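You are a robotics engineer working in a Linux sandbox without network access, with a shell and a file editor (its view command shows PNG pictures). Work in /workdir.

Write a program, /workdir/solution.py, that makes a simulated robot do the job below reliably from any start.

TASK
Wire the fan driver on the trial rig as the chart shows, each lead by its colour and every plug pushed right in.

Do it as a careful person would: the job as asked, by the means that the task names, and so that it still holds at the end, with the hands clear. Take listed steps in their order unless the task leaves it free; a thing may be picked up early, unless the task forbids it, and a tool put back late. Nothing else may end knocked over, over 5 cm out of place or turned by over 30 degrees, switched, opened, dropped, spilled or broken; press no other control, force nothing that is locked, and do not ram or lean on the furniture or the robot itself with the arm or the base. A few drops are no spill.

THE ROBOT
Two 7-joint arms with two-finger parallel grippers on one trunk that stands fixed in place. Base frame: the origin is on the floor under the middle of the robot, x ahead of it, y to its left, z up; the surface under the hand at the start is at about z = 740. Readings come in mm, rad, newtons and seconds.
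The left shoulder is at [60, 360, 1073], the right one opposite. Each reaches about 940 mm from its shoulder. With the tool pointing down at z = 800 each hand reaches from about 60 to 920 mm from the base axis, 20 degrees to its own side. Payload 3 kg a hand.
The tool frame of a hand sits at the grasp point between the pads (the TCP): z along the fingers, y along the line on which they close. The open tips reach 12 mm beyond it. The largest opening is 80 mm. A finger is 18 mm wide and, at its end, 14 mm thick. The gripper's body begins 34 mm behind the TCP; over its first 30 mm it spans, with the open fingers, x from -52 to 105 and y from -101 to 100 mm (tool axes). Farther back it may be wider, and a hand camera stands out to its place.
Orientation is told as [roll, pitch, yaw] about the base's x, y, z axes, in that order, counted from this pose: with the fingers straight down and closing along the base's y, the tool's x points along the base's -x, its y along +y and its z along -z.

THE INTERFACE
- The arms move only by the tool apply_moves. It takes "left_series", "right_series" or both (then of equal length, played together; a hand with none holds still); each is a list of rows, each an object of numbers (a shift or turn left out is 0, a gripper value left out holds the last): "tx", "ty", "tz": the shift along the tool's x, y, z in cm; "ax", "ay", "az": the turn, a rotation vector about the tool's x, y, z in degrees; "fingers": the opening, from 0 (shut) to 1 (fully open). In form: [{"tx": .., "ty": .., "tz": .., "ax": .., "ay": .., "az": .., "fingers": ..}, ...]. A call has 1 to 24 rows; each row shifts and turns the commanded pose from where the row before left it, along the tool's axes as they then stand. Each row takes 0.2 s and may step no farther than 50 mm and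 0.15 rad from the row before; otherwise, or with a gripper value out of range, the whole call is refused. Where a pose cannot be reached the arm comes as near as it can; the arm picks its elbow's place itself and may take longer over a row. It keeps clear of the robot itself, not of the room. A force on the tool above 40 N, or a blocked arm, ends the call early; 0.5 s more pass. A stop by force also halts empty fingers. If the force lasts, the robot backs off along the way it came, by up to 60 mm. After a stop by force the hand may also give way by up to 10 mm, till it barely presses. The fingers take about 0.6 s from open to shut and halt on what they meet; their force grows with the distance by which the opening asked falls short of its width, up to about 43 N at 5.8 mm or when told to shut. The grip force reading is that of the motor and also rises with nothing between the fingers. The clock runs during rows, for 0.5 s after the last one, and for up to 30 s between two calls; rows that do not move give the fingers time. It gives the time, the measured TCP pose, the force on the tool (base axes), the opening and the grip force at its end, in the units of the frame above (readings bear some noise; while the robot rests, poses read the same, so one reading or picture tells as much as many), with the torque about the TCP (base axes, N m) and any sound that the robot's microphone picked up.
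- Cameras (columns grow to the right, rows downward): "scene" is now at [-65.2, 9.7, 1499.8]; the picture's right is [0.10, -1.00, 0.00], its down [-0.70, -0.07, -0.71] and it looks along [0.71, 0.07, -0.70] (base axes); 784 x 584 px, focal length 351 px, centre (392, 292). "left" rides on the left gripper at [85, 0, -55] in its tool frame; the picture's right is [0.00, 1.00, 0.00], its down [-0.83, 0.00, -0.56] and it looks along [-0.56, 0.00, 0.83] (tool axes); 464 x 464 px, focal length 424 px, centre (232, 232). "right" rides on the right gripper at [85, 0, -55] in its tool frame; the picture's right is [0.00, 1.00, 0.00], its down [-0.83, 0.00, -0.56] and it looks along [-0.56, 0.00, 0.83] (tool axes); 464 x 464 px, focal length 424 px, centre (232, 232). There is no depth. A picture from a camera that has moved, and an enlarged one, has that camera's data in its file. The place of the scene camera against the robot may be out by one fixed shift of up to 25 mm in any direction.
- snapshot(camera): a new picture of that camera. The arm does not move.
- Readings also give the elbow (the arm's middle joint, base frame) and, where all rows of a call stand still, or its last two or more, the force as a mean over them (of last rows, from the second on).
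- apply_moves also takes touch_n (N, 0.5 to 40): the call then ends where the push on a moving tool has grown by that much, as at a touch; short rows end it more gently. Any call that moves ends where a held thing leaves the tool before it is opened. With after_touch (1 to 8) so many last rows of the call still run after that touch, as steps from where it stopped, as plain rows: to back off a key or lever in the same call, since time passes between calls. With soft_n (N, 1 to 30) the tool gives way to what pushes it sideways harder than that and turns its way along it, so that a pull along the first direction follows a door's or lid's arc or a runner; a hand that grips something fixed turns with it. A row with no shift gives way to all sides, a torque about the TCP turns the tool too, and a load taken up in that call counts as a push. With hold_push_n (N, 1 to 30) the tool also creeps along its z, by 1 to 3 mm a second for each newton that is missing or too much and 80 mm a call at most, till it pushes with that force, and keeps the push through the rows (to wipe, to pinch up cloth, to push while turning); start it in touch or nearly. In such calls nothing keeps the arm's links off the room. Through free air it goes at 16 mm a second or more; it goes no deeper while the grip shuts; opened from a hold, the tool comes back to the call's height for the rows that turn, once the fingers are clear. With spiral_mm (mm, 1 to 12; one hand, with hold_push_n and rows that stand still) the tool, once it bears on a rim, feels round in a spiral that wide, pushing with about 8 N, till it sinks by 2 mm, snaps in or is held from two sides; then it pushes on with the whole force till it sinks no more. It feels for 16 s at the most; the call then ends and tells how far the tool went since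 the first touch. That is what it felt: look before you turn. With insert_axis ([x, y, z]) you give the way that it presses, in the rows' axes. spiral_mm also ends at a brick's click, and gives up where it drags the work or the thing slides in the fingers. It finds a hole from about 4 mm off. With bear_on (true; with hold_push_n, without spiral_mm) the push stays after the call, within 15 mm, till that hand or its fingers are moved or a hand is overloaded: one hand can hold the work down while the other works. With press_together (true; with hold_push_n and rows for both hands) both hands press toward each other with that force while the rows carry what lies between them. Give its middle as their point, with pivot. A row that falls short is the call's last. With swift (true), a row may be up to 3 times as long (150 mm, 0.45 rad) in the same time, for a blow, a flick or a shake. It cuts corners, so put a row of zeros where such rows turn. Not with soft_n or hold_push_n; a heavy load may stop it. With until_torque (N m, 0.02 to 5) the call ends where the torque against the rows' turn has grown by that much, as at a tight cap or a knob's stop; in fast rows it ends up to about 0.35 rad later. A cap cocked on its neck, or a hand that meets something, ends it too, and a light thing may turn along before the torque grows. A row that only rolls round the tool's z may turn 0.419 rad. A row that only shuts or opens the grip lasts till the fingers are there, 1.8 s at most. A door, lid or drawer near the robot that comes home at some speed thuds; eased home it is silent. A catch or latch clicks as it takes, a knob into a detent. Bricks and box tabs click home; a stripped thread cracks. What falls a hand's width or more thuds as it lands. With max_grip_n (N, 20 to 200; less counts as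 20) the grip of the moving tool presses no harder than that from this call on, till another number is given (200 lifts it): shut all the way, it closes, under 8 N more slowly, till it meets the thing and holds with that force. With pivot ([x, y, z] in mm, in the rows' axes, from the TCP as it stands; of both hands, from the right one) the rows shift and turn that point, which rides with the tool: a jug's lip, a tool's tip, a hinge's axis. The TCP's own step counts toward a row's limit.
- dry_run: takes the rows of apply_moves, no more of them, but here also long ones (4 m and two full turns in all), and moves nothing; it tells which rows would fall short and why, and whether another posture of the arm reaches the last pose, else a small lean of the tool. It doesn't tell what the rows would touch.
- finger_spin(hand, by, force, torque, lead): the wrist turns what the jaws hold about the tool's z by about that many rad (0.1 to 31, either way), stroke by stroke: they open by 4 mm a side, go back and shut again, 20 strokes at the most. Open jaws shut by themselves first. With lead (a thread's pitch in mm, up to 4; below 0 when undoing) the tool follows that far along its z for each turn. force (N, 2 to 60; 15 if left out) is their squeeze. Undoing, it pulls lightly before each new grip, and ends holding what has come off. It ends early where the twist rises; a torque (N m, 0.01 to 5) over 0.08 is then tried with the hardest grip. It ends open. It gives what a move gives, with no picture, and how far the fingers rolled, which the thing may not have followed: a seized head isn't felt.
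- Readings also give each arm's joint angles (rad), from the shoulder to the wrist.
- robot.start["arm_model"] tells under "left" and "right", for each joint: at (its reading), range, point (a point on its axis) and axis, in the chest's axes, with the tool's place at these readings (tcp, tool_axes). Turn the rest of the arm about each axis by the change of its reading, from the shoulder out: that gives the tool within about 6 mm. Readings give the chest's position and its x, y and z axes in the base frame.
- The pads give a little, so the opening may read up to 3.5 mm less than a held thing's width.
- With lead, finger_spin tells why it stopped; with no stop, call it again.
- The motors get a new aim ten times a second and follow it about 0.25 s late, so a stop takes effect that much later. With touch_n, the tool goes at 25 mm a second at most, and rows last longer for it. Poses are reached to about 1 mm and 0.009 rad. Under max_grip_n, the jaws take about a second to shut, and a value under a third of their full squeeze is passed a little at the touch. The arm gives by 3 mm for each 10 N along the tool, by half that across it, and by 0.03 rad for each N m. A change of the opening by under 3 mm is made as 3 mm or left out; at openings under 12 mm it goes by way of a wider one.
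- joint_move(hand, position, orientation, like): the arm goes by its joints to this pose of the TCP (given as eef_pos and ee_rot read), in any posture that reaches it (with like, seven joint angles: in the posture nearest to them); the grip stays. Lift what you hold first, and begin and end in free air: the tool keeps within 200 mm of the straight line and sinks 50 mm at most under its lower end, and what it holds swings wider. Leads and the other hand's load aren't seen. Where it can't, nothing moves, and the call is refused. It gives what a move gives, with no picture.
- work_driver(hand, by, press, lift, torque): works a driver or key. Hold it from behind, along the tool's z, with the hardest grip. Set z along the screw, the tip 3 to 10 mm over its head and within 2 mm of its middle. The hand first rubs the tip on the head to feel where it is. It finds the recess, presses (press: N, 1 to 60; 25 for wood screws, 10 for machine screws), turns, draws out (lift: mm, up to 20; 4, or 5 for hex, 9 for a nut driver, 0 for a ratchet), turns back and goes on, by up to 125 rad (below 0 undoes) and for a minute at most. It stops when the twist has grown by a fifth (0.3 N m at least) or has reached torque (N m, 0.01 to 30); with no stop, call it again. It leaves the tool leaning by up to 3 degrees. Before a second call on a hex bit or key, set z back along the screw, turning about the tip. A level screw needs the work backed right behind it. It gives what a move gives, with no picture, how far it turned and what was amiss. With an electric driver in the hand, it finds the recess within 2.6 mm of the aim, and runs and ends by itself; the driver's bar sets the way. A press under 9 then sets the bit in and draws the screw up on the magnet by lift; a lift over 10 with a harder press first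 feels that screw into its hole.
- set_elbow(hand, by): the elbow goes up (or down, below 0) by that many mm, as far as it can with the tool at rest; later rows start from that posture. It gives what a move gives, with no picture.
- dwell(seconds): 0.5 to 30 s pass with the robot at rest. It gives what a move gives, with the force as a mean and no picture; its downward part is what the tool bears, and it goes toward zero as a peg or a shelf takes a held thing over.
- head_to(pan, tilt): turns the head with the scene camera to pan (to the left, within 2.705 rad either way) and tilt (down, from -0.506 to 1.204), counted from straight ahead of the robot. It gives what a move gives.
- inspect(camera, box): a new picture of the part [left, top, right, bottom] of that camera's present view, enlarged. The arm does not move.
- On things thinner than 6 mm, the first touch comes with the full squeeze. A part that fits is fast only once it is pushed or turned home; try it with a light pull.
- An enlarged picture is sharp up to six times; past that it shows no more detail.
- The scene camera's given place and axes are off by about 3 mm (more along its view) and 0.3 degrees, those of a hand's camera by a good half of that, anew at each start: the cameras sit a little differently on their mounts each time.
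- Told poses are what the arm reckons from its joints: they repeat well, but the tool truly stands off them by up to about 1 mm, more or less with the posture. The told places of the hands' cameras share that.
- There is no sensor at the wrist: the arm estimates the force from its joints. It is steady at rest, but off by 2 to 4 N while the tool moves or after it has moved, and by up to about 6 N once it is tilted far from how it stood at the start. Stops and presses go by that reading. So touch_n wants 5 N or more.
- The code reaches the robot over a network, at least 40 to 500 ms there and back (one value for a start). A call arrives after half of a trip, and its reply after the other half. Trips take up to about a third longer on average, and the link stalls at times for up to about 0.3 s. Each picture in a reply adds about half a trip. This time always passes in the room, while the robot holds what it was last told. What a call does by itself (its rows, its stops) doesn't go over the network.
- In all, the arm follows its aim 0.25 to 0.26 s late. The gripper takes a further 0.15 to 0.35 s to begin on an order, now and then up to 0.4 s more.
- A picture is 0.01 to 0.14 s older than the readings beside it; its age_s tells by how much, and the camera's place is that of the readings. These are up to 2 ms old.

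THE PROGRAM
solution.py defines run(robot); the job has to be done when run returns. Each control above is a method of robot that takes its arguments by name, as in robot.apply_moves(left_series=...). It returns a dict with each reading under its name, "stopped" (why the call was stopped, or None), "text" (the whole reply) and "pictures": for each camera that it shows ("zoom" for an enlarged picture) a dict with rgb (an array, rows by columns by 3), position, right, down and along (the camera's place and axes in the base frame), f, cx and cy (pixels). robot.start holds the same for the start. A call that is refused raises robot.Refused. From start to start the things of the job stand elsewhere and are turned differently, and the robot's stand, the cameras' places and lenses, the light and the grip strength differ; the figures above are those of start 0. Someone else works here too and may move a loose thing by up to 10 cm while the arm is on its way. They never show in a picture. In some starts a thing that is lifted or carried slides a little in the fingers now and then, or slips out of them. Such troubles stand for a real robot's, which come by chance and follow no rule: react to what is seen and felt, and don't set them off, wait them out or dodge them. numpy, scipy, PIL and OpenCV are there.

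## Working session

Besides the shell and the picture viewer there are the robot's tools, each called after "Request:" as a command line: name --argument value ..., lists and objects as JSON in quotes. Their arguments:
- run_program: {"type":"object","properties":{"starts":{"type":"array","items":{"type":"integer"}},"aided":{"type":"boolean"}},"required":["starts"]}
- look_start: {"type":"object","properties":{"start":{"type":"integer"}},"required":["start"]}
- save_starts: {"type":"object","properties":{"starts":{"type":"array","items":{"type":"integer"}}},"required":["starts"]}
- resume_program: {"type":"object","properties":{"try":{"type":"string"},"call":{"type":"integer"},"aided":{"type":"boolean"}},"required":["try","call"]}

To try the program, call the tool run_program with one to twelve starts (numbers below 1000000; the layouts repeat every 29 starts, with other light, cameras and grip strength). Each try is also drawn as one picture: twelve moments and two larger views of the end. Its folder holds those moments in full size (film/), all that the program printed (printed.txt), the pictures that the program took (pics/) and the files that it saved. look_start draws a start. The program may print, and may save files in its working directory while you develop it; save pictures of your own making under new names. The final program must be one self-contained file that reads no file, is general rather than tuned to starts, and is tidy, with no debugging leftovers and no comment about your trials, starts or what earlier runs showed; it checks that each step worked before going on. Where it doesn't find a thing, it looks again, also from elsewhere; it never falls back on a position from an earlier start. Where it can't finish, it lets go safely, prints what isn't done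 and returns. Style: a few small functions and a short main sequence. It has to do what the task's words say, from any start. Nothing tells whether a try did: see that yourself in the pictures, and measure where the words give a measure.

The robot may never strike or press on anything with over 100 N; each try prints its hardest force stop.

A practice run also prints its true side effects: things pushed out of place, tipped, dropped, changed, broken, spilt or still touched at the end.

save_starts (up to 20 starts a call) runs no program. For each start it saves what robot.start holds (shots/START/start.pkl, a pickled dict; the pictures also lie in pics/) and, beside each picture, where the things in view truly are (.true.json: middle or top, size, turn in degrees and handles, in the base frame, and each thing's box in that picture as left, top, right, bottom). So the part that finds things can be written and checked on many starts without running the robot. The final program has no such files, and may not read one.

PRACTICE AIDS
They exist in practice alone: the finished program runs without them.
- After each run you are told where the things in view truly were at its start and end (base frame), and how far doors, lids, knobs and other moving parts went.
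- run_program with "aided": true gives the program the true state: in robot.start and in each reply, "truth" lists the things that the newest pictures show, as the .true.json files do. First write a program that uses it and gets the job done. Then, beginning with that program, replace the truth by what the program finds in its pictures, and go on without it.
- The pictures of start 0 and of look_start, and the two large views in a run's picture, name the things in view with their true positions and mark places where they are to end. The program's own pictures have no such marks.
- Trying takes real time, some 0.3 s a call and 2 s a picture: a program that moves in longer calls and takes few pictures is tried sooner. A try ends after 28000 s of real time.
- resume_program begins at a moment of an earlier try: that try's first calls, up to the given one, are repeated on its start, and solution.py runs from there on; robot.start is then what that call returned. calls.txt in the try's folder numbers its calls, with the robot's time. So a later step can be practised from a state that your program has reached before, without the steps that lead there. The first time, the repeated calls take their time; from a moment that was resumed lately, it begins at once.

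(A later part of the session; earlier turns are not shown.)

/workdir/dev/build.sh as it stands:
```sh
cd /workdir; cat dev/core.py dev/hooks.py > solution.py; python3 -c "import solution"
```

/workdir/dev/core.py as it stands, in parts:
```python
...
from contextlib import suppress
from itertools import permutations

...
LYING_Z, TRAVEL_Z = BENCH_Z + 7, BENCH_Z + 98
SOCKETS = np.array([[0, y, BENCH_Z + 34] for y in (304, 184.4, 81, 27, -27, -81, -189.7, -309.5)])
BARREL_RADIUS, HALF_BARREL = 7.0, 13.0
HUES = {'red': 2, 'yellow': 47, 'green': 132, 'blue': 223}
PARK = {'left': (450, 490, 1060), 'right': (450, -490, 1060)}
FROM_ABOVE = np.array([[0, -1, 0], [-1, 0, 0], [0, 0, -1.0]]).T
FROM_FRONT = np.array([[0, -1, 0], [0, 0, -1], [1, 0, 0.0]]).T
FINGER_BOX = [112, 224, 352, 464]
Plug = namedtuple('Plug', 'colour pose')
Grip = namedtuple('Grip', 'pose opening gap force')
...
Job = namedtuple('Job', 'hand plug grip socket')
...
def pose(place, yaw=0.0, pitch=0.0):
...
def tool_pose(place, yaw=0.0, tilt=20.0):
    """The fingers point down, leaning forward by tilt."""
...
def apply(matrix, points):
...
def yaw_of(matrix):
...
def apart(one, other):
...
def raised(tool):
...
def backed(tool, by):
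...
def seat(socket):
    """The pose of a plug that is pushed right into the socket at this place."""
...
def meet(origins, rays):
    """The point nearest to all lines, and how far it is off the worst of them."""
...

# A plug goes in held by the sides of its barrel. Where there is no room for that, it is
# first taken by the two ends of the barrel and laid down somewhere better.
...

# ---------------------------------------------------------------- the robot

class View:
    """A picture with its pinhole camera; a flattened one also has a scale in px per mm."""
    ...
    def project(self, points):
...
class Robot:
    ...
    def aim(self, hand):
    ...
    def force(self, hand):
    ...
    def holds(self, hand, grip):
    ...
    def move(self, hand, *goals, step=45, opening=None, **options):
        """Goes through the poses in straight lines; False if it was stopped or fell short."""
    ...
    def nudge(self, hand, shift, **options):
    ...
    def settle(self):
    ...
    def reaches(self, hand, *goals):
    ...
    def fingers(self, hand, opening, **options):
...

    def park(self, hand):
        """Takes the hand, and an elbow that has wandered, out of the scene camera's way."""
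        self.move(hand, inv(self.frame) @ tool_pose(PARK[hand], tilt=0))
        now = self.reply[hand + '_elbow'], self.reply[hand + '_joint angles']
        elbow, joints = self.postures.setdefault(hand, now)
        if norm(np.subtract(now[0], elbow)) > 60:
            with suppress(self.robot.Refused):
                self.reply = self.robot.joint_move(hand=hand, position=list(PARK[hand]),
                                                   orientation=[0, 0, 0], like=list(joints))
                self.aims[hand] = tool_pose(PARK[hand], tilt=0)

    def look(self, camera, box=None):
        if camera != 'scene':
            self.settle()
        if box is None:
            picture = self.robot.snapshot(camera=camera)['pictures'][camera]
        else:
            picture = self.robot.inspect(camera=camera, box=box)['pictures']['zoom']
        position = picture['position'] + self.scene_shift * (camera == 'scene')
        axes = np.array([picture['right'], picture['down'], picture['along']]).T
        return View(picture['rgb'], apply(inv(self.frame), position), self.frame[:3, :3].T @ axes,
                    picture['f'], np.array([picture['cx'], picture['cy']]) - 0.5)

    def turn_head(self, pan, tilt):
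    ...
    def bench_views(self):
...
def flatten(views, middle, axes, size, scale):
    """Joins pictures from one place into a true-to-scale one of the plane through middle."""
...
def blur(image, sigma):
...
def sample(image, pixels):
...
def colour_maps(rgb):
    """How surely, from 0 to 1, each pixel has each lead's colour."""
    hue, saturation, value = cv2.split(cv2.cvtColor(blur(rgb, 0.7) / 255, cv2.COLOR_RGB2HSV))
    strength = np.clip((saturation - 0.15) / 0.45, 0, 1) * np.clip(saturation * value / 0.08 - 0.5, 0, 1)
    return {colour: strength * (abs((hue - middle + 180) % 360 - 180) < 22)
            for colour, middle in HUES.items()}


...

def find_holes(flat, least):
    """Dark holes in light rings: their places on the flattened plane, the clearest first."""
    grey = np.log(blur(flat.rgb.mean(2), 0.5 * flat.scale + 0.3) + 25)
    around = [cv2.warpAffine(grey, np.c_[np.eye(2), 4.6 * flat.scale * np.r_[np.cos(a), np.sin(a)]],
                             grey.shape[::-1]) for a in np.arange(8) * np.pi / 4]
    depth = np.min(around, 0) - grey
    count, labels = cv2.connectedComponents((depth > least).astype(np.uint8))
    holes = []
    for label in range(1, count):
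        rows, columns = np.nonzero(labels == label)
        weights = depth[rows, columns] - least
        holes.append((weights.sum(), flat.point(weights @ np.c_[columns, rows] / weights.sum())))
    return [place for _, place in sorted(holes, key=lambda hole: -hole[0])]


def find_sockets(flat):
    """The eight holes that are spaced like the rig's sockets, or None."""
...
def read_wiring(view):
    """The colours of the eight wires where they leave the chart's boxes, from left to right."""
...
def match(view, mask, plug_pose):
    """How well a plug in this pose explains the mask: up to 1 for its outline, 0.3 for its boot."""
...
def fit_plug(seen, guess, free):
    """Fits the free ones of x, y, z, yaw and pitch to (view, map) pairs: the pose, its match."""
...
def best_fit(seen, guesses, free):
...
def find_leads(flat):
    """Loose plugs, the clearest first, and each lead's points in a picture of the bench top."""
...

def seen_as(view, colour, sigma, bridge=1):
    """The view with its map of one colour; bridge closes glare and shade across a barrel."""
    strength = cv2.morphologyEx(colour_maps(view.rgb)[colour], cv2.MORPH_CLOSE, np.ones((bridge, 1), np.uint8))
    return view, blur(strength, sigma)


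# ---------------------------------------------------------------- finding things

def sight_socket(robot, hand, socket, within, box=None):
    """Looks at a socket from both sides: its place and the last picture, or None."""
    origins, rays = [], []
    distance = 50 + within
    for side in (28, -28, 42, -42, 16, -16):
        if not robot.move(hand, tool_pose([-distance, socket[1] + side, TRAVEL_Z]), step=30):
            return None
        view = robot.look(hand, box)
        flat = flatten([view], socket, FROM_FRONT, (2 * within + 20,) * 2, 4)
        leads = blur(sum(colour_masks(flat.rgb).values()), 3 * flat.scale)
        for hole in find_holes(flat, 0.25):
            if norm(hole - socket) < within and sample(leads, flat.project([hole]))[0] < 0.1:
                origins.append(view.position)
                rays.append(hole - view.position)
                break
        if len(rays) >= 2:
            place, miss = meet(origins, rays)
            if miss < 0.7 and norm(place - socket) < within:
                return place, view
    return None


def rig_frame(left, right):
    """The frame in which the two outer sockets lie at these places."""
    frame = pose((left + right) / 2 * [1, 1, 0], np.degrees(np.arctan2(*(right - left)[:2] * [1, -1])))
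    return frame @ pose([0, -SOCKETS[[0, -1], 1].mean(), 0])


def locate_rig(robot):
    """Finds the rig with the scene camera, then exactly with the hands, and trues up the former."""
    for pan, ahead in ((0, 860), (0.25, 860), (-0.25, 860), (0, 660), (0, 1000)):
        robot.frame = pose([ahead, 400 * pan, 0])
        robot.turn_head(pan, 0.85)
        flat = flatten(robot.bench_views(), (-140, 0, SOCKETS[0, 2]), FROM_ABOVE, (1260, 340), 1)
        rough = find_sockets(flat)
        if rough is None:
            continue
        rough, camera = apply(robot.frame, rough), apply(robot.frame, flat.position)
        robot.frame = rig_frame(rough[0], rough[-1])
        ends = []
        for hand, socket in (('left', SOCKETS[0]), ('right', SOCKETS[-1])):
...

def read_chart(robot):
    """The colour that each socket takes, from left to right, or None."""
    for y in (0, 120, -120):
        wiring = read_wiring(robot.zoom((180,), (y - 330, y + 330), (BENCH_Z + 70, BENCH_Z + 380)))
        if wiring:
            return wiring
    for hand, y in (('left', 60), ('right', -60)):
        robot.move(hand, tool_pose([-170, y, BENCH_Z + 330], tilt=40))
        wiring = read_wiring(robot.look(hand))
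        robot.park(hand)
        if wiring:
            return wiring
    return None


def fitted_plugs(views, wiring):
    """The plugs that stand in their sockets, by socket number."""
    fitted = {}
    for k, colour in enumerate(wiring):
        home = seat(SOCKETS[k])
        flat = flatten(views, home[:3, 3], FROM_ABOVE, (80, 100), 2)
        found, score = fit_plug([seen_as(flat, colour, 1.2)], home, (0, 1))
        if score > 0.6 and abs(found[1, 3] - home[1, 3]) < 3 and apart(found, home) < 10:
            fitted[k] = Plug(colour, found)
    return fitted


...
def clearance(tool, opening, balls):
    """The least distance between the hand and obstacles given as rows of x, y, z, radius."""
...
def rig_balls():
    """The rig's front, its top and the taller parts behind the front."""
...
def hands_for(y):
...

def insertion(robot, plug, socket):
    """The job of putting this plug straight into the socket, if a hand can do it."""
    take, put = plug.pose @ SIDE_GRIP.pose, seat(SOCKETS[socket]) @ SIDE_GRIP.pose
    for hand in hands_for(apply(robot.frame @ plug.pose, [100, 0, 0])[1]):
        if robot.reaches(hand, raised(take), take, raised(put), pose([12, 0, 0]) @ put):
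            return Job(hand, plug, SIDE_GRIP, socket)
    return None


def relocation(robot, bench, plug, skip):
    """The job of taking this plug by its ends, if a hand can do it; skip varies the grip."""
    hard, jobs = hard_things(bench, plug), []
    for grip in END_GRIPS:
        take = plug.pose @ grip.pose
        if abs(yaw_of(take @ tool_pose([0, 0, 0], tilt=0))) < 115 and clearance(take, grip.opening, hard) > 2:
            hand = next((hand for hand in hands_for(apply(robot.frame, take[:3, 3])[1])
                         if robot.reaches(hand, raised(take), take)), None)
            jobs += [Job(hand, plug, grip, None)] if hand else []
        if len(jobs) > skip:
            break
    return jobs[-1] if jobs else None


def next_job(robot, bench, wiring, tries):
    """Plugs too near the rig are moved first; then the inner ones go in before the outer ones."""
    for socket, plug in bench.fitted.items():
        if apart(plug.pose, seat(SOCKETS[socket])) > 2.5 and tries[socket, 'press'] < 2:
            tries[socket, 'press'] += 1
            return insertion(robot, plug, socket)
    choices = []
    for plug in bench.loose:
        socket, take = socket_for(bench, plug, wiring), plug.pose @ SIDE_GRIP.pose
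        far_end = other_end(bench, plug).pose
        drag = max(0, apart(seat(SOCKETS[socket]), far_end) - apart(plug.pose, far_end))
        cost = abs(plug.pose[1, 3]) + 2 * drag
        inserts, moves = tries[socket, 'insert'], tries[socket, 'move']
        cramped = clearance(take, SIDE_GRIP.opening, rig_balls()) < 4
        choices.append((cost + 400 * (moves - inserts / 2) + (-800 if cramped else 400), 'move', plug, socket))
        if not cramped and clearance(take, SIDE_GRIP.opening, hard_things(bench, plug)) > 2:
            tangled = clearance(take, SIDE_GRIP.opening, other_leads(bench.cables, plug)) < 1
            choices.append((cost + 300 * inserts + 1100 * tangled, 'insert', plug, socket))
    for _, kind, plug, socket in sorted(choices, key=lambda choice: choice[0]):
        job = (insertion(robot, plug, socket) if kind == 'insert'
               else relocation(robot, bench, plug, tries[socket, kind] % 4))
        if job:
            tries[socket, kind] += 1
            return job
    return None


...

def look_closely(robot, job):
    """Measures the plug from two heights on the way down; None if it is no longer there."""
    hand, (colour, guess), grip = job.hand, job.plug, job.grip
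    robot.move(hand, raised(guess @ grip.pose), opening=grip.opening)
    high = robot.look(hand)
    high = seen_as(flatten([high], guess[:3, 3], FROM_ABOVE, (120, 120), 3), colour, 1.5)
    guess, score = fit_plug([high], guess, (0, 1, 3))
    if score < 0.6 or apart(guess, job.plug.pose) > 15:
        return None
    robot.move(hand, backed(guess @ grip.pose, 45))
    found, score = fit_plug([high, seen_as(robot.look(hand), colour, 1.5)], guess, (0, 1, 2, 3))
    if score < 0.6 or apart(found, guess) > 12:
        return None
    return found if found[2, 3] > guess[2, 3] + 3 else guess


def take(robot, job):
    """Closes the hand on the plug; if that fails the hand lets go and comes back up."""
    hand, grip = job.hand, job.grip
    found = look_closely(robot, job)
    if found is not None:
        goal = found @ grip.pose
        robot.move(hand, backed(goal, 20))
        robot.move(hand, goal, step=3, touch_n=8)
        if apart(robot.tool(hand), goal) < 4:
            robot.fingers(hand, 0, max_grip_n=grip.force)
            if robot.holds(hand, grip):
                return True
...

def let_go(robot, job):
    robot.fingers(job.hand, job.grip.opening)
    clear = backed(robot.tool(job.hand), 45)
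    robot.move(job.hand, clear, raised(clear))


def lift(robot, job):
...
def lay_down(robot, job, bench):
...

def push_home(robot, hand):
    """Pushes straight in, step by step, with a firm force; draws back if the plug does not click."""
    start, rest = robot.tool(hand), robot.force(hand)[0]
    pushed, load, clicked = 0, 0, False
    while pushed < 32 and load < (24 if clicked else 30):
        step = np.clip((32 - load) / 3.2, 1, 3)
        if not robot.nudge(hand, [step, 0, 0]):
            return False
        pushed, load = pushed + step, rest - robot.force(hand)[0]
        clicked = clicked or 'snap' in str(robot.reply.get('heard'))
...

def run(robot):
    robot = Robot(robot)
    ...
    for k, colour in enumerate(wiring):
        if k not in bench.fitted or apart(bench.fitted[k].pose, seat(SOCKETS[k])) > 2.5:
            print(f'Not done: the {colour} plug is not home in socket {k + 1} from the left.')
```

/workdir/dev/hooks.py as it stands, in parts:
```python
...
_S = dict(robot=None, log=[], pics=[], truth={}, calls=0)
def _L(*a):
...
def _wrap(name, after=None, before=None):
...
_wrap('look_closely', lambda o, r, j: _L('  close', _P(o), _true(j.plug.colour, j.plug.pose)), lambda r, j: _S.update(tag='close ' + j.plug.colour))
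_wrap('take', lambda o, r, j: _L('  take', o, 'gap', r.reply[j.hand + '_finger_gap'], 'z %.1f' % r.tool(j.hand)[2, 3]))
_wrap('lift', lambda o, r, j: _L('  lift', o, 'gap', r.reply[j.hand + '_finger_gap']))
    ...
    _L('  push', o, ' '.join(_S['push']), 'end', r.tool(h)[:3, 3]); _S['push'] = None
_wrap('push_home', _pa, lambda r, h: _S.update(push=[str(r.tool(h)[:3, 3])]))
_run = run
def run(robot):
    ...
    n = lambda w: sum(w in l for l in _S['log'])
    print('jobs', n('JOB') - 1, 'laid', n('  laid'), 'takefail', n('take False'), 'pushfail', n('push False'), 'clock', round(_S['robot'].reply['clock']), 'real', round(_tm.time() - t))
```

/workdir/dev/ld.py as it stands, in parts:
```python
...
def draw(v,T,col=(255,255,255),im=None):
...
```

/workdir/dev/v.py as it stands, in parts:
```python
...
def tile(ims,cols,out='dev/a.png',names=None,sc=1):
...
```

```bash
cd /workdir/dev && cp core.py core_v1.py && python3 - <<'EOF'
s=open('core.py').read()
def rep(a,b,n=1):
    global s
    assert s.count(a)==n,(a,s.count(a))
    s=s.replace(a,b)
def between(a,b,new):
    global s
    i=s.index(a); j=s.index(b,i); s=s[:i]+new+s[j:]

rep("HUES = {'red': 2, 'yellow': 47, 'green': 132, 'blue': 223}","HUES = {'red': (-22, 22), 'yellow': (25, 70), 'green': (90, 160), 'blue': (200, 246)}")
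between("# A plug goes in held by","# ---------------------------------------------------------------- the robot",
'''# A plug goes in held by the sides of its barrel. If it slides in that grip, it is pressed home
# with a finger on each side of its boot. Where there is no room for the side grip, the plug is
# first taken by the two ends of its barrel, or askew, and laid down somewhere better.
SIDE_GRIP = Grip(tool_pose([-6.5, 0, 8.5]), 25, (11.5, 14.5), 200)
BOOT_GRIP = Grip(tool_pose([-31, 0, 7]), 25, (7, 11), 200)
END_GRIPS = [Grip(tool_pose([0, 0, 0], side + skew, tilt) @ pose([-3, 0, -16]), 48, (23, 46), 20)
             for skew in (0, 8, -8, 16, -16, 24, -24) for tilt in (20, 28) for side in (90, -90)]
SKEW_GRIPS = [Grip(tool_pose([0, 0, 0], side + skew, tilt) @ pose([back, 0, -10]), 26 + abs(skew) / 2,
                   (11, 36), 30)
              for skew in (0, 15, -15, 30, -30, 45, -45) for back in (-1, 7) for tilt in (20, 28)
              for side in (0, 180)]


''')
between("    def park(self, hand):","    def look(self",
'''    def park(self, hand):
        """Takes the hand, and an elbow that has wandered, out of the scene camera's way."""
        arrived = self.move(hand, inv(self.frame) @ tool_pose(PARK[hand], tilt=0))
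        now = self.reply[hand + '_elbow'], self.reply[hand + '_joint angles']
        elbow, joints = self.postures.setdefault(hand, now)
        if not arrived or norm(np.subtract(now[0], elbow)) > 60:
            with suppress(self.robot.Refused):
                self.reply = self.robot.joint_move(hand=hand, position=list(PARK[hand]),
                                                   orientation=[0, 0, 0], like=list(joints))
                self.aims[hand] = self.frame @ self.tool(hand)

''')
between("    strength = np.clip((saturation - 0.15)","def find_holes",
'''    strength = np.interp(saturation, [0.2, 0.37, 0.47, 0.65], [0, 0.7, 0.7, 1])
    strength *= np.clip(saturation * value / 0.08 - 0.5, 0, 1)
    return {colour: strength * ((hue - low) % 360 < high - low) for colour, (low, high) in HUES.items()}


def colour_masks(rgb):
    return {colour: strength > 0.62 for colour, strength in colour_maps(rgb).items()}


''')
between("def seen_as(view","# ---------------------------------------------------------------- finding things",
'''def seen_from_above(views, plug, scale):
    """The plug's surroundings with a map of the most vivid part of its colour there."""
    flat = flatten(views, plug.pose[:3, 3], FROM_ABOVE, (100, 100), scale)
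    chroma = np.ptp(blur(flat.rgb, 0.7), axis=2) * (colour_maps(flat.rgb)[plug.colour] > 0)
    return flat, blur(np.clip(chroma / max(np.percentile(chroma, 98.5), 30) / 0.3 - 1.1, 0, 1), scale / 2)


def seen_in_hand(view, colour):
    """The view with its map of that colour, closed over the glare that lies across a barrel."""
    return view, blur(cv2.morphologyEx(colour_maps(view.rgb)[colour], cv2.MORPH_CLOSE, np.ones((55, 1))), 2.5)


''')
between("def sight_socket(","def read_chart",
'''def sight_socket(robot, hand, socket, within, box=None):
    """Looks at a socket from both sides: its place and the last picture, or None."""
    earlier = []
    for side in (28, -28, 44, -44, 14, -14):
        if not robot.move(hand, tool_pose([-46 - within, socket[1] + side, TRAVEL_Z]), step=30):
            return None
        view = robot.look(hand, box)
        flat = flatten([view], socket, FROM_FRONT, (2 * within + 20,) * 2, 4)
        leads = blur(sum(colour_masks(flat.rgb).values()), 3 * flat.scale)
        lines = [(view.position, hole - view.position) for hole in find_holes(flat, 0.25)
                 if sample(leads, flat.project([hole]))[0] < 0.1]
        for new, old in product(lines, earlier):
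            place, miss = meet(*zip(new, old))
            if (miss < 0.7 and norm(new[0] - old[0]) > 25
                    and norm(place - socket) < within and abs(place[2] - socket[2]) < 6):
                return place, view
        earlier += lines
    return None


def locate_rig(robot):
    """Finds the rig with the scene camera, then exactly with the hands, and trues up the former."""
    for pan, ahead in ((0, 860), (0.25, 860), (-0.25, 860), (0, 660), (0, 1000)):
        robot.frame = pose([ahead, 400 * pan, 0])
        robot.turn_head(pan, 0.85)
        flat = flatten(robot.bench_views(), (-140, 0, SOCKETS[0, 2]), FROM_ABOVE, (1260, 340), 1)
        rough = find_sockets(flat)
        if rough is None:
            continue
        rough, camera = apply(robot.frame, rough), apply(robot.frame, flat.position)
        along = np.polyfit(SOCKETS[:, 1], rough, 1)[0]
        yaw = np.degrees(np.arctan2(-along[0], along[1]))
        robot.frame = pose(rough.mean(0), yaw) @ pose(-SOCKETS.mean(0))
        offsets = []
        for hand, socket in (('left', SOCKETS[0]), ('right', SOCKETS[-1])):
            sighted = sight_socket(robot, hand, socket, 55)
            offsets += [sighted[0] - socket] if sighted else []
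            robot.park(hand)
        if len(offsets) == 2:
            robot.frame = robot.frame @ pose(np.mean(offsets, 0) * [1, 1, 0])
            robot.scene_shift = meet(apply(robot.frame, SOCKETS), rough - camera)[0] - camera
            return True
    return False


''')
rep("from itertools import permutations","from itertools import permutations, product")
rep('''        flat = flatten(views, home[:3, 3], FROM_ABOVE, (80, 100), 2)
        found, score = fit_plug([seen_as(flat, colour, 1.2)], home, (0, 1))
        if score > 0.6 and''','''        found, score = fit_plug([seen_from_above(views, Plug(colour, home), 2)], home, (0, 1))
        if score > 0.75 and''')
between("def insertion(robot","def relocation",
'''def is_home(bench, socket):
    return socket in bench.fitted and bench.fitted[socket].pose[0, 3] > -HALF_BARREL - 2


def insertion(robot, plug, grip, socket):
    """The job of putting this plug straight into the socket, if a hand can do it."""
    take, put = plug.pose @ grip.pose, seat(SOCKETS[socket]) @ grip.pose
    for hand in hands_for(apply(robot.frame @ plug.pose, [100, 0, 0])[1]):
        if robot.reaches(hand, raised(take), take, raised(put), pose([12, 0, 0]) @ put):
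            return Job(hand, plug, grip, socket)
    return None


''')
rep('''"""The job of taking this plug by its ends, if a hand can do it; skip varies the grip."""''','''"""The job of laying this plug elsewhere, if a hand can do it; skip varies the grip."""''')
rep("    for grip in END_GRIPS:\n","    for grip in END_GRIPS + SKEW_GRIPS:\n")
between("    for socket, plug in bench.fitted.items():\n        if apart","    for plug in bench.loose:\n        socket, take",
'''    choices = [(-9000, 'press', plug, socket) for socket, plug in bench.fitted.items()
               if not is_home(bench, socket) and tries[socket, 'press'] < 2]
''')
rep('''        job = (insertion(robot, plug, socket) if kind == 'insert'
               else relocation(robot, bench, plug, tries[socket, kind] % 4))
''','''        job = (relocation(robot, bench, plug, tries[socket, kind] % 4) if kind == 'move'
               else insertion(robot, plug, BOOT_GRIP if kind == 'press' else SIDE_GRIP, socket))
''')
between("def look_closely(","def let_go",
'''def look_closely(robot, job):
    """Measures the plug from two heights on the way down; None if it is no longer there."""
    hand, plug, grip = job.hand, job.plug, job.grip
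    robot.move(hand, raised(plug.pose @ grip.pose), opening=grip.opening)
    high = seen_from_above([robot.look(hand)], plug, 3)
    guess, score = fit_plug([high], plug.pose, (0, 1, 3))
    if score < 0.65 or apart(guess, plug.pose) > 15:
        return None
    robot.move(hand, backed(guess @ grip.pose, 45))
    found, score = fit_plug([high, seen_from_above([robot.look(hand)], plug, 4)], guess, (0, 1, 2, 3))
    if score < 0.65 or apart(found, guess) > 12:
        return None
    return found if found[2, 3] > guess[2, 3] + 3 else guess


def take(robot, job, plug_pose):
    """Comes down on the plug and closes the hand; True if it holds the plug."""
    hand, grip, goal = job.hand, job.grip, plug_pose @ job.grip.pose
    robot.move(hand, backed(goal, 20))
    robot.move(hand, goal, step=3, touch_n=8)
    if apart(robot.tool(hand), goal) > 4:
        return False
    robot.fingers(hand, 0, max_grip_n=grip.force)
    return robot.holds(hand, grip)


''')
between("def push_home(","def run(robot)",
'''def push(robot, hand):
    """Pushes straight in, step by step, and eases off: whether the plug clicked, and whether
    it gave way to a light push, as a pin does that has found its hole."""
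    start, rest = robot.tool(hand)[0, 3], robot.force(hand)[0]
    depth, load, clicked, light = 0, 0, False, []
    while load < (19 if clicked else 30) and depth < (20 if clicked else 16):
        if not robot.nudge(hand, [np.clip((32 - load) / 3.2, 1, 3), 0, 0]):
            break
        depth, load = robot.tool(hand)[0, 3] - start, rest - robot.force(hand)[0]
        clicked = clicked or 'snap' in str(robot.reply.get('heard'))
        light += [depth] if 4 < load < 19 else []
    robot.nudge(hand, [robot.tool(hand)[0, 3] + 1 - robot.aim(hand)[0, 3], 0, 0], step=4)
    return clicked, np.ptp(light or [0]) > 1.5


def press(robot, hand, plug_pose):
    """Pushes on the back of the barrel of a plug that stands in its socket."""
    robot.fingers(hand, BOOT_GRIP.opening)
    if robot.move(hand, plug_pose @ BOOT_GRIP.pose, step=5, touch_n=10):
        robot.fingers(hand, np.mean(BOOT_GRIP.gap))
        robot.settle()
        push(robot, hand)


def plug_in(robot, job):
    """Measures the socket and the plug in the hand, lines them up and pushes the plug home."""
    hand = job.hand
    for _ in range(3):
        sighted = sight_socket(robot, hand, SOCKETS[job.socket], 12, FINGER_BOX)
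        if sighted is None or not robot.holds(hand, job.grip):
            return False
        place, view = sighted
        tool = robot.tool(hand)
        guesses = [tool @ inv(job.grip.pose) @ pose([0, 0, z], 0, pitch)
                   for z in (-2, 1) for pitch in (-8, 0, 8)]
        held, score = best_fit([seen_in_hand(view, job.plug.colour)], guesses, (0, 1, 2, 4))
        goal = seat(place) @ inv(held) @ tool
        if score < 0.7 or abs(held[2, 0]) > 0.2 or clearance(goal, 13, rig_balls()) < -4:
            return False
        robot.move(hand, pose([-24, 0, 0]) @ goal, step=15)
        for distance in (19, 14):
            robot.settle()
            robot.nudge(hand, goal[:3, 3] - [distance, 0, 0] - robot.tool(hand)[:3, 3])
        clicked, entered = push(robot, hand)
        if entered and not clicked:
            press(robot, hand, seat(np.array([place[0] - 4, robot.tool(hand)[1, 3], place[2]])))
        if entered or clicked:
            return True
        robot.move(hand, pose([-35, 0, 0]) @ goal, step=10)
    return False


def do_job(robot, job, bench):
    found = look_closely(robot, job)
    if found is not None and job.grip is BOOT_GRIP:
        press(robot, job.hand, found)
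    elif found is not None and take(robot, job, found) and lift(robot, job):
        if job.socket is None or not plug_in(robot, job):
            lay_down(robot, job, bench)
    let_go(robot, job)


''')
rep("if k not in bench.fitted or apart(bench.fitted[k].pose, seat(SOCKETS[k])) > 2.5:","if not is_home(bench, k):")
open('core.py','w').write(s)

h=open('hooks.py').read()
h=h.replace("_wrap('take', lambda o, r, j:","_wrap('take', lambda o, r, j, p:")
h=h.replace("_wrap('push_home', _pa,","_wrap('press', None, lambda *a: _L('  PRESS'))\n_wrap('push', _pa,")
h=h.replace("'pushfail', n('push False')","'press', n('PRESS'), 'noclick', n('push (False'), 'closefail', n('close None'), 'infail', n('plug_in False'), 'stops', sum('!!' in l and 'stop None' not in l for l in _S['log'])")
open('hooks.py','w').write(h)
EOF
cat t1.py; sh build.sh
```

```text
import sys,pickle,time; sys.path.insert(0,'dev')
from core import *
from v import tile
np.set_printoptions(precision=1,suppress=True,linewidth=200)
def V(p,frame=np.eye(4),sh=0):
    axes=np.array([p['right'],p['down'],p['along']]).T
    return View(p['rgb'],apply(inv(frame),p['position']+sh),frame[:3,:3].T@axes,p['f'],np.array([p['cx'],p['cy']])-.5)
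if __name__=='__main__':
    P=pickle.load(open('runs/006_start0/P.pkl','rb'))
    F=pose([709,150,0])
    for n in ['upz','frontz','nearz','lowz','front','near','up']:
        p,poses=P[n]; T=pose(poses['right'][0]); T[:3,:3]=poses['right'][1]
        v=V(p); t=time.time()
        for off in ([0,0,0],[3,0,2],[-3,0,-2]):
            g=T@inv(SIDE_GRIP.pose)@pose(off)
            f,s=fit_plug([seen_as(v,'green',v.f/400)],g,(0,1,2,4))
            r=SIDE_GRIP.pose@inv(T)@f
            print(n,r[:3,3],'pitch',round(np.degrees(-np.arcsin(r[2,0])),1),'tip',apply(r,[22,0,0]),round(s,3),round(time.time()-t,2))
    for s in range(10):
        P=pickle.load(open(f'runs/008_start{s}/P.pkl','rb'))
        t=time.time()
        S=find_sockets(flatten([V(p) for p in P['z']],(750,0,774),FROM_ABOVE,(1300,340),1))
        F=pose([S[:,0].mean(),S[2:6,1].mean(),0])
        plugs,cables=find_leads(flatten([V(p,F) for p in P['z']],(-150,0,747),FROM_ABOVE,(1260,340),1))
        print(s,F[:2,3],len(plugs),round(time.time()-t,1),[int(yaw_of(p.pose)) for p in plugs],[len(c) for c in cables.values()])
```

```bash
cd /workdir && cat > dev/t8.py <<'EOF'
from ld import *
def V(p,frame=np.eye(4),sh=0):
    axes=np.array([p['right'],p['down'],p['along']]).T
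    return View(p['rgb'],apply(inv(frame),p['position']+sh),frame[:3,:3].T@axes,p['f'],np.array([p['cx'],p['cy']])-.5)
for s in range(10):
    P=pickle.load(open(f'/workdir/runs/008_start{s}/P.pkl','rb'))
    t=time.time()
    S=find_sockets(flatten([V(p) for p in P['z']],(750,0,774),FROM_ABOVE,(1300,340),1))
    F=pose([S[:,0].mean(),S[2:6,1].mean(),0])
    plugs,cables=find_leads(flatten([V(p,F) for p in P['z']],(-150,0,747),FROM_ABOVE,(1260,340),1))
    print(s,F[:2,3],len(plugs),round(time.time()-t,1),[int(yaw_of(p.pose)) for p in plugs],[len(c) for c in cables.values()])
for run in ('011_start0','013_start1','013_start3','013_start6','013_start15'):
    P=load(run)
    for c,p in P.items():
        if p['tag']=='chart': print(run,read_wiring(view(p)))
EOF
cd dev; python3 t8.py
```

```text
0 [714.9 159.9] 10 1.4 [86, -92, 95, -84, 85, 85, 85, -91, -92, -92] [1030, 1119, 782, 841]
1 [788.1 -16. ] 9 1.3 [75, 89, -88, 89, -102, -88, -90, -90, 87] [980, 1097, 895, 1050]
2 [734.9  -4.9] 12 1.4 [-88, -94, 88, 84, 82, -95, -89, 92, -102, 99, -75, 98] [1113, 1286, 815, 837]
3 [713.1 -17.3] 8 1.2 [-93, 87, -92, 93, 148, 72, -100, -88] [979, 1115, 832, 814]
4 [783.    0.7] 13 1.6 [-87, 92, -83, -83, -83, -83, 94, 94, 94, -96, 86, 89, -98] [1084, 1257, 846, 856]
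5 [775.7 107.2] 11 1.3 [-92, 91, -84, 96, 99, -79, -100, 78, -88, 101, -81] [1088, 1224, 809, 844]
6 [773.1  46.7] 11 1.4 [81, 89, -89, 82, 82, -95, -96, -78, 100, 100, 89] [1082, 1182, 884, 883]
7 [756.9 150.1] 9 1.4 [93, -83, 100, -70, 95, -84, 90, -89, -87] [1060, 1190, 837, 835]
8 [723.7  82.4] 8 1.1 [81, 80, 80, -84, -97, -101, 84, -94] [1010, 1144, 811, 807]
9 [711.5 -21.2] 11 1.6 [83, 87, 96, -94, -89, -82, 94, -85, -85, 92, 99] [1036, 1194, 831, 902]
011_start0 ('red', 'green', 'yellow', 'red', 'blue', 'green', 'blue', 'yellow')
013_start1 ('red', 'green', 'yellow', 'red', 'blue', 'green', 'blue', 'yellow')
013_start3 ('red', 'green', 'yellow', 'red', 'blue', 'green', 'blue', 'yellow')
013_start6 ('red', 'green', 'yellow', 'red', 'blue', 'green', 'blue', 'yellow')
013_start15 ('red', 'green', 'yellow', 'red', 'blue', 'green', 'blue', 'yellow')
```

```bash
cd /workdir && cat > dev/t9.py <<'EOF'
from ld import *
import core_v1
def V(M,p,frame=np.eye(4),sh=0):
    axes=np.array([p['right'],p['down'],p['along']]).T
    return M.View(p['rgb'],apply(inv(frame),p['position']+sh),frame[:3,:3].T@axes,p['f'],np.array([p['cx'],p['cy']])-.5)
for s in range(10):
  P=pickle.load(open(f'/workdir/runs/008_start{s}/P.pkl','rb'))
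  for M in (core_v1,core):
    S=M.find_sockets(M.flatten([V(M,p) for p in P['z']],(750,0,774),FROM_ABOVE,(1300,340),1))
    F=pose([S[:,0].mean(),S[2:6,1].mean(),0])
    flat=M.flatten([V(M,p,F) for p in P['z']],(-150,0,747),FROM_ABOVE,(1260,340),1)
    plugs,cables=M.find_leads(flat)
    ms=M.colour_masks(flat.rgb)
    print(s,M.__name__,' '.join('%s%.2f/%.2f'%(p.colour[0],match(flat,blur(ms[p.colour],.6),p.pose),sample(blur(ms[p.colour],5),flat.project([p.pose[:3,3]]))[0]) for p in plugs))
  if s==4:
    im=flat.rgb.copy()
    for p in plugs: draw(flat,p.pose,im=im)
    tile([im,(255*sum(ms.values())).astype(np.uint8)],1,'/workdir/dev/a.png')
EOF
cd dev; python3 t9.py
```

```text
0 core_v1 b1.02/0.95 b1.02/0.95 r1.01/0.95 g1.01/0.91 r1.00/0.94 g0.99/0.91 y0.98/0.95 y0.98/0.95 y0.94/0.95 y0.94/0.95
0 core b1.02/0.95 b1.02/0.95 r1.01/0.95 r0.99/0.95 g0.99/0.90 y0.99/0.95 y0.99/0.95 g0.98/0.90 y0.93/0.95 y0.93/0.95
1 core_v1 r1.03/0.95 r1.02/0.95 y1.02/0.93 g1.02/0.92 g1.01/0.92 y1.00/0.94 b1.00/0.97 b1.00/0.97 b0.93/0.97 b0.68/0.94
1 core g1.03/0.93 r1.03/0.95 r1.02/0.95 y1.02/0.93 g1.01/0.93 y1.00/0.94 b0.99/0.97 b0.99/0.97 b0.93/0.97
2 core_v1 g1.03/0.94 b1.02/0.94 g1.00/0.92 b0.96/0.95 r0.96/0.96 r0.94/0.96 y0.88/0.94 y0.88/0.94 y0.86/0.95 r0.72/0.95 y0.66/0.92 r0.65/0.92
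2 core g1.03/0.94 b1.02/0.94 g1.00/0.92 b0.96/0.95 r0.96/0.96 r0.94/0.96 y0.88/0.94 y0.86/0.95 r0.72/0.95 y0.71/0.93 y0.66/0.92 r0.65/0.92
3 core_v1 r1.02/0.95 g1.02/0.94 b1.01/0.94 b0.99/0.93 r0.97/0.89 y0.95/0.93 y0.94/0.94 g0.90/0.91
3 core r1.02/0.95 g1.02/0.94 b1.01/0.94 b0.99/0.93 r0.97/0.89 y0.95/0.93 y0.94/0.94 g0.89/0.91
4 core_v1 g1.02/0.93 b1.01/0.95 b1.01/0.95 g1.00/0.92 b1.00/0.95 r1.00/0.96 r1.00/0.96 r0.96/0.96 y0.92/0.95 y0.91/0.96 y0.70/0.94 y0.69/0.94 r0.68/0.93
4 core g1.01/0.93 g1.01/0.92 b1.01/0.95 b1.01/0.95 r1.00/0.96 r1.00/0.96 b1.00/0.94 r0.96/0.96 r0.96/0.96 y0.92/0.95 y0.91/0.96 y0.70/0.94 y0.68/0.94
5 core_v1 b1.02/0.95 g1.01/0.92 b1.01/0.96 g1.01/0.91 r1.00/0.96 r0.99/0.96 y0.95/0.94 y0.95/0.94 b0.72/0.92 r0.71/0.94 r0.71/0.93
5 core b1.02/0.95 b1.02/0.96 g1.01/0.91 g1.01/0.91 r1.00/0.96 r0.99/0.96 y0.95/0.94 y0.95/0.95 b0.72/0.92 r0.71/0.94 r0.70/0.93
6 core_v1 g1.03/0.94 r1.03/0.96 r1.03/0.96 b1.01/0.96 b1.01/0.96 b1.00/0.96 g1.00/0.93 y0.96/0.94 y0.95/0.94 y0.95/0.94 r0.72/0.93
6 core g1.03/0.94 r1.02/0.96 r1.02/0.96 b1.01/0.96 b1.01/0.96 b1.00/0.96 g1.00/0.93 y0.96/0.94 y0.95/0.94 y0.95/0.94 r0.71/0.93
7 core_v1 b1.02/0.94 b1.02/0.94 g1.00/0.93 g1.00/0.92 r1.00/0.96 r1.00/0.95 y0.91/0.94 y0.91/0.94 y0.90/0.94 r0.73/0.94
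7 core b1.02/0.94 b1.02/0.94 g1.01/0.93 g1.01/0.92 r1.00/0.96 r1.00/0.95 y0.91/0.94 y0.90/0.94 r0.73/0.94
8 core_v1 b1.02/0.95 g1.02/0.92 r1.01/0.94 r1.01/0.95 g1.00/0.92 b0.99/0.94 y0.95/0.93 y0.92/0.93 y0.71/0.92
8 core b1.02/0.95 g1.01/0.92 r1.01/0.94 r1.01/0.95 g1.00/0.92 b0.99/0.94 y0.95/0.93 y0.93/0.93
9 core_v1 g1.03/0.92 r1.01/0.95 b1.01/0.94 g1.01/0.92 b1.00/0.95 r0.98/0.96 y0.93/0.93 y0.90/0.94 y0.90/0.94 b0.73/0.93 r0.71/0.94
9 core g1.03/0.92 b1.01/0.94 r1.01/0.95 g1.01/0.91 b1.00/0.95 r0.98/0.96 y0.93/0.93 y0.91/0.94 y0.91/0.94 b0.73/0.93 r0.71/0.94
```

View /workdir/dev/a.png

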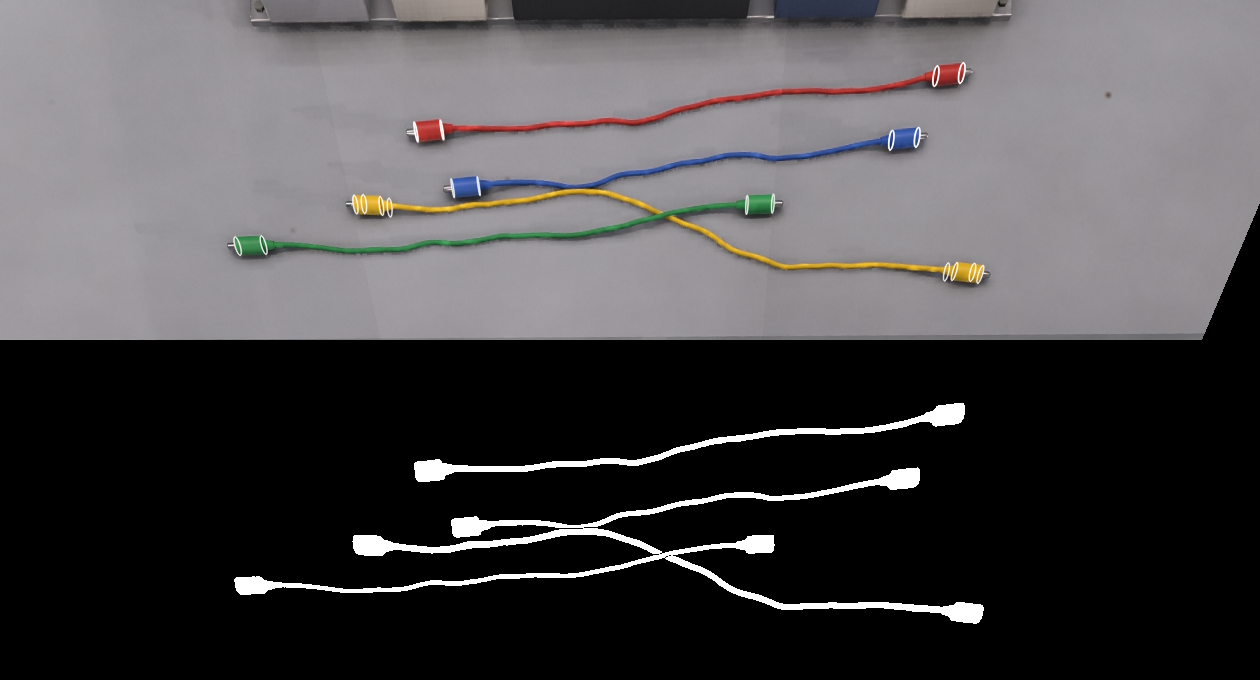

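Request:
run_program --starts '[15,6,1,10]' --aided true

```text
start 15: the program ran to its end; ended at 528 s after 458 calls; force stops 0; side effects: none; picture: runs/014_start15/film.png
truly, at the start (base frame, mm): red lead middle [719.0, 4.0, 743.0]; red plug middle [695.0, 256.0, 747.0], turned -173.0 degrees; red plug middle [688.0, -245.0, 747.0], turned -8.0 degrees; blue lead middle [710.0, -139.0, 743.0]; blue plug middle [644.0, 65.0, 747.0], turned 58.0 degrees; blue plug middle [737.0, -353.0, 747.0], turned 175.0 degrees; green lead middle [635.0, -74.0, 743.0]; green plug middle [607.0, 176.0, 747.0], turned -18.0 degrees; green plug middle [660.0, -324.0, 747.0], turned 16.0 degrees; yellow lead middle [589.0, -8.0, 743.0]; yellow plug middle [634.0, 290.0, 747.0], turned -8.0 degrees; yellow plug middle [543.0, -305.0, 747.0], turned 171.0 degrees
truly, at the end (base frame, mm): red lead middle [672.0, 123.0, 756.0]; red plug middle [746.0, 305.0, 774.0], turned 91.0 degrees; red plug middle [746.0, 27.0, 774.0], turned -90.0 degrees; blue lead middle [646.0, -87.0, 754.0]; blue plug middle [746.0, -27.0, 774.0], turned 82.0 degrees; blue plug middle [746.0, -190.0, 773.0], turned 124.0 degrees; green lead middle [631.0, 50.0, 753.0]; green plug middle [746.0, 185.0, 774.0], turned 82.0 degrees; green plug middle [746.0, -81.0, 774.0], turned -95.0 degrees; yellow lead middle [623.0, -112.0, 752.0]; yellow plug middle [746.0, 81.0, 774.0], turned -58.0 degrees; yellow plug middle [746.0, -310.0, 773.0], turned -97.0 degrees
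jobs 14 laid 5 takefail 0 press 1 noclick 1 closefail 0 infail 0 stops 2 clock 527 real 743

start 6: the program ran to its end; ended at 669 s after 500 calls; force stops 0; side effects: none; picture: runs/014_start6/film.png
truly, at the start (base frame, mm): red lead middle [718.0, 8.0, 743.0]; red plug middle [715.0, 264.0, 747.0], turned -180.0 degrees; red plug middle [726.0, -249.0, 747.0], turned 2.0 degrees; blue lead middle [704.0, -58.0, 743.0]; blue plug middle [727.0, 157.0, 747.0], turned 153.0 degrees; blue plug middle [680.0, -273.0, 747.0], turned 1.0 degrees; green lead middle [624.0, 156.0, 743.0]; green plug middle [656.0, 405.0, 747.0], turned 172.0 degrees; green plug middle [594.0, -93.0, 747.0], turned -7.0 degrees; yellow lead middle [553.0, -64.0, 743.0]; yellow plug middle [487.0, 230.0, 747.0], turned 13.0 degrees; yellow plug middle [617.0, -358.0, 747.0], turned -168.0 degrees
truly, at the end (base frame, mm): red lead middle [665.0, 188.0, 760.0]; red plug middle [746.0, 355.0, 774.0], turned -94.0 degrees; red plug middle [745.0, 77.0, 774.0], turned -105.0 degrees; blue lead middle [674.0, -4.0, 759.0]; blue plug middle [746.0, 23.0, 774.0], turned 87.0 degrees; blue plug middle [746.0, -140.0, 774.0], turned -91.0 degrees; green lead middle [630.0, 103.0, 753.0]; green plug middle [746.0, 235.0, 774.0], turned -86.0 degrees; green plug middle [746.0, -31.0, 774.0], turned 116.0 degrees; yellow lead middle [622.0, -76.0, 752.0]; yellow plug middle [744.0, 131.0, 774.0], turned -81.0 degrees; yellow plug middle [746.0, -260.0, 773.0], turned -123.0 degrees
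Not done: the yellow plug is not home in socket 3 from the left.
jobs 15 laid 4 takefail 0 press 4 noclick 5 closefail 0 infail 0 stops 0 clock 668 real 813

start 1: the program ran to its end; ended at 540 s after 467 calls; force stops 0; side effects: none; picture: runs/014_start1/film.png
truly, at the start (base frame, mm): red lead middle [639.0, 73.0, 743.0]; red plug middle [639.0, 329.0, 747.0], turned 180.0 degrees; red plug middle [640.0, -183.0, 747.0], turned 1.0 degrees; blue lead middle [727.0, -136.0, 743.0]; blue plug middle [731.0, 80.0, 747.0], turned 170.0 degrees; blue plug middle [723.0, -352.0, 747.0], turned 4.0 degrees; green lead middle [549.0, 4.0, 743.0]; green plug middle [604.0, 247.0, 747.0], turned 166.0 degrees; green plug middle [488.0, -238.0, 747.0], turned -12.0 degrees; yellow lead middle [524.0, -80.0, 743.0]; yellow plug middle [517.0, 222.0, 747.0], turned 1.0 degrees; yellow plug middle [534.0, -381.0, 747.0], turned -179.0 degrees
truly, at the end (base frame, mm): red lead middle [642.0, 186.0, 754.0]; red plug middle [746.0, 305.0, 774.0], turned 62.0 degrees; red plug middle [746.0, 27.0, 774.0], turned -90.0 degrees; blue lead middle [670.0, -159.0, 748.0]; blue plug middle [746.0, -27.0, 774.0], turned -91.0 degrees; blue plug middle [743.0, -347.0, 747.0], turned -148.0 degrees; green lead middle [631.0, 51.0, 752.0]; green plug middle [746.0, 185.0, 774.0], turned 5.0 degrees; green plug middle [744.0, -81.0, 773.0], turned 101.0 degrees; yellow lead middle [624.0, -108.0, 752.0]; yellow plug middle [746.0, 81.0, 774.0], turned -85.0 degrees; yellow plug middle [746.0, -310.0, 773.0], turned -101.0 degrees
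Not done: the green plug is not home in socket 6 from the left.
Not done: the blue plug is not home in socket 7 from the left.
jobs 15 laid 3 takefail 3 press 3 noclick 4 closefail 0 infail 1 stops 1 clock 540 real 677

start 10: the program ran to its end; ended at 554 s after 473 calls; force stops 0; side effects: none; picture: runs/014_start10/film.png
truly, at the start (base frame, mm): red lead middle [697.0, 47.0, 743.0]; red plug middle [671.0, 302.0, 747.0], turned -175.0 degrees; red plug middle [725.0, -208.0, 747.0], turned 7.0 degrees; blue lead middle [666.0, 95.0, 743.0]; blue plug middle [613.0, 305.0, 747.0], turned -166.0 degrees; blue plug middle [723.0, -114.0, 747.0], turned 9.0 degrees; green lead middle [570.0, 24.0, 743.0]; green plug middle [571.0, 275.0, 747.0], turned 179.0 degrees; green plug middle [569.0, -227.0, 747.0], turned 0.0 degrees; yellow lead middle [541.0, 154.0, 743.0]; yellow plug middle [537.0, 455.0, 747.0], turned 1.0 degrees; yellow plug middle [543.0, -147.0, 747.0], turned 180.0 degrees
truly, at the end (base frame, mm): red lead middle [641.0, 186.0, 756.0]; red plug middle [746.0, 355.0, 774.0], turned -90.0 degrees; red plug middle [746.0, 77.0, 774.0], turned 99.0 degrees; blue lead middle [638.0, -56.0, 754.0]; blue plug middle [746.0, 23.0, 774.0], turned -86.0 degrees; blue plug middle [746.0, -140.0, 773.0], turned -119.0 degrees; green lead middle [630.0, 100.0, 755.0]; green plug middle [746.0, 235.0, 775.0], turned -101.0 degrees; green plug middle [746.0, -31.0, 774.0], turned -167.0 degrees; yellow lead middle [622.0, -64.0, 754.0]; yellow plug middle [746.0, 131.0, 774.0], turned -87.0 degrees; yellow plug middle [746.0, -260.0, 774.0], turned -108.0 degrees
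jobs 13 laid 3 takefail 2 press 0 noclick 1 closefail 0 infail 0 stops 0 clock 553 real 660
```

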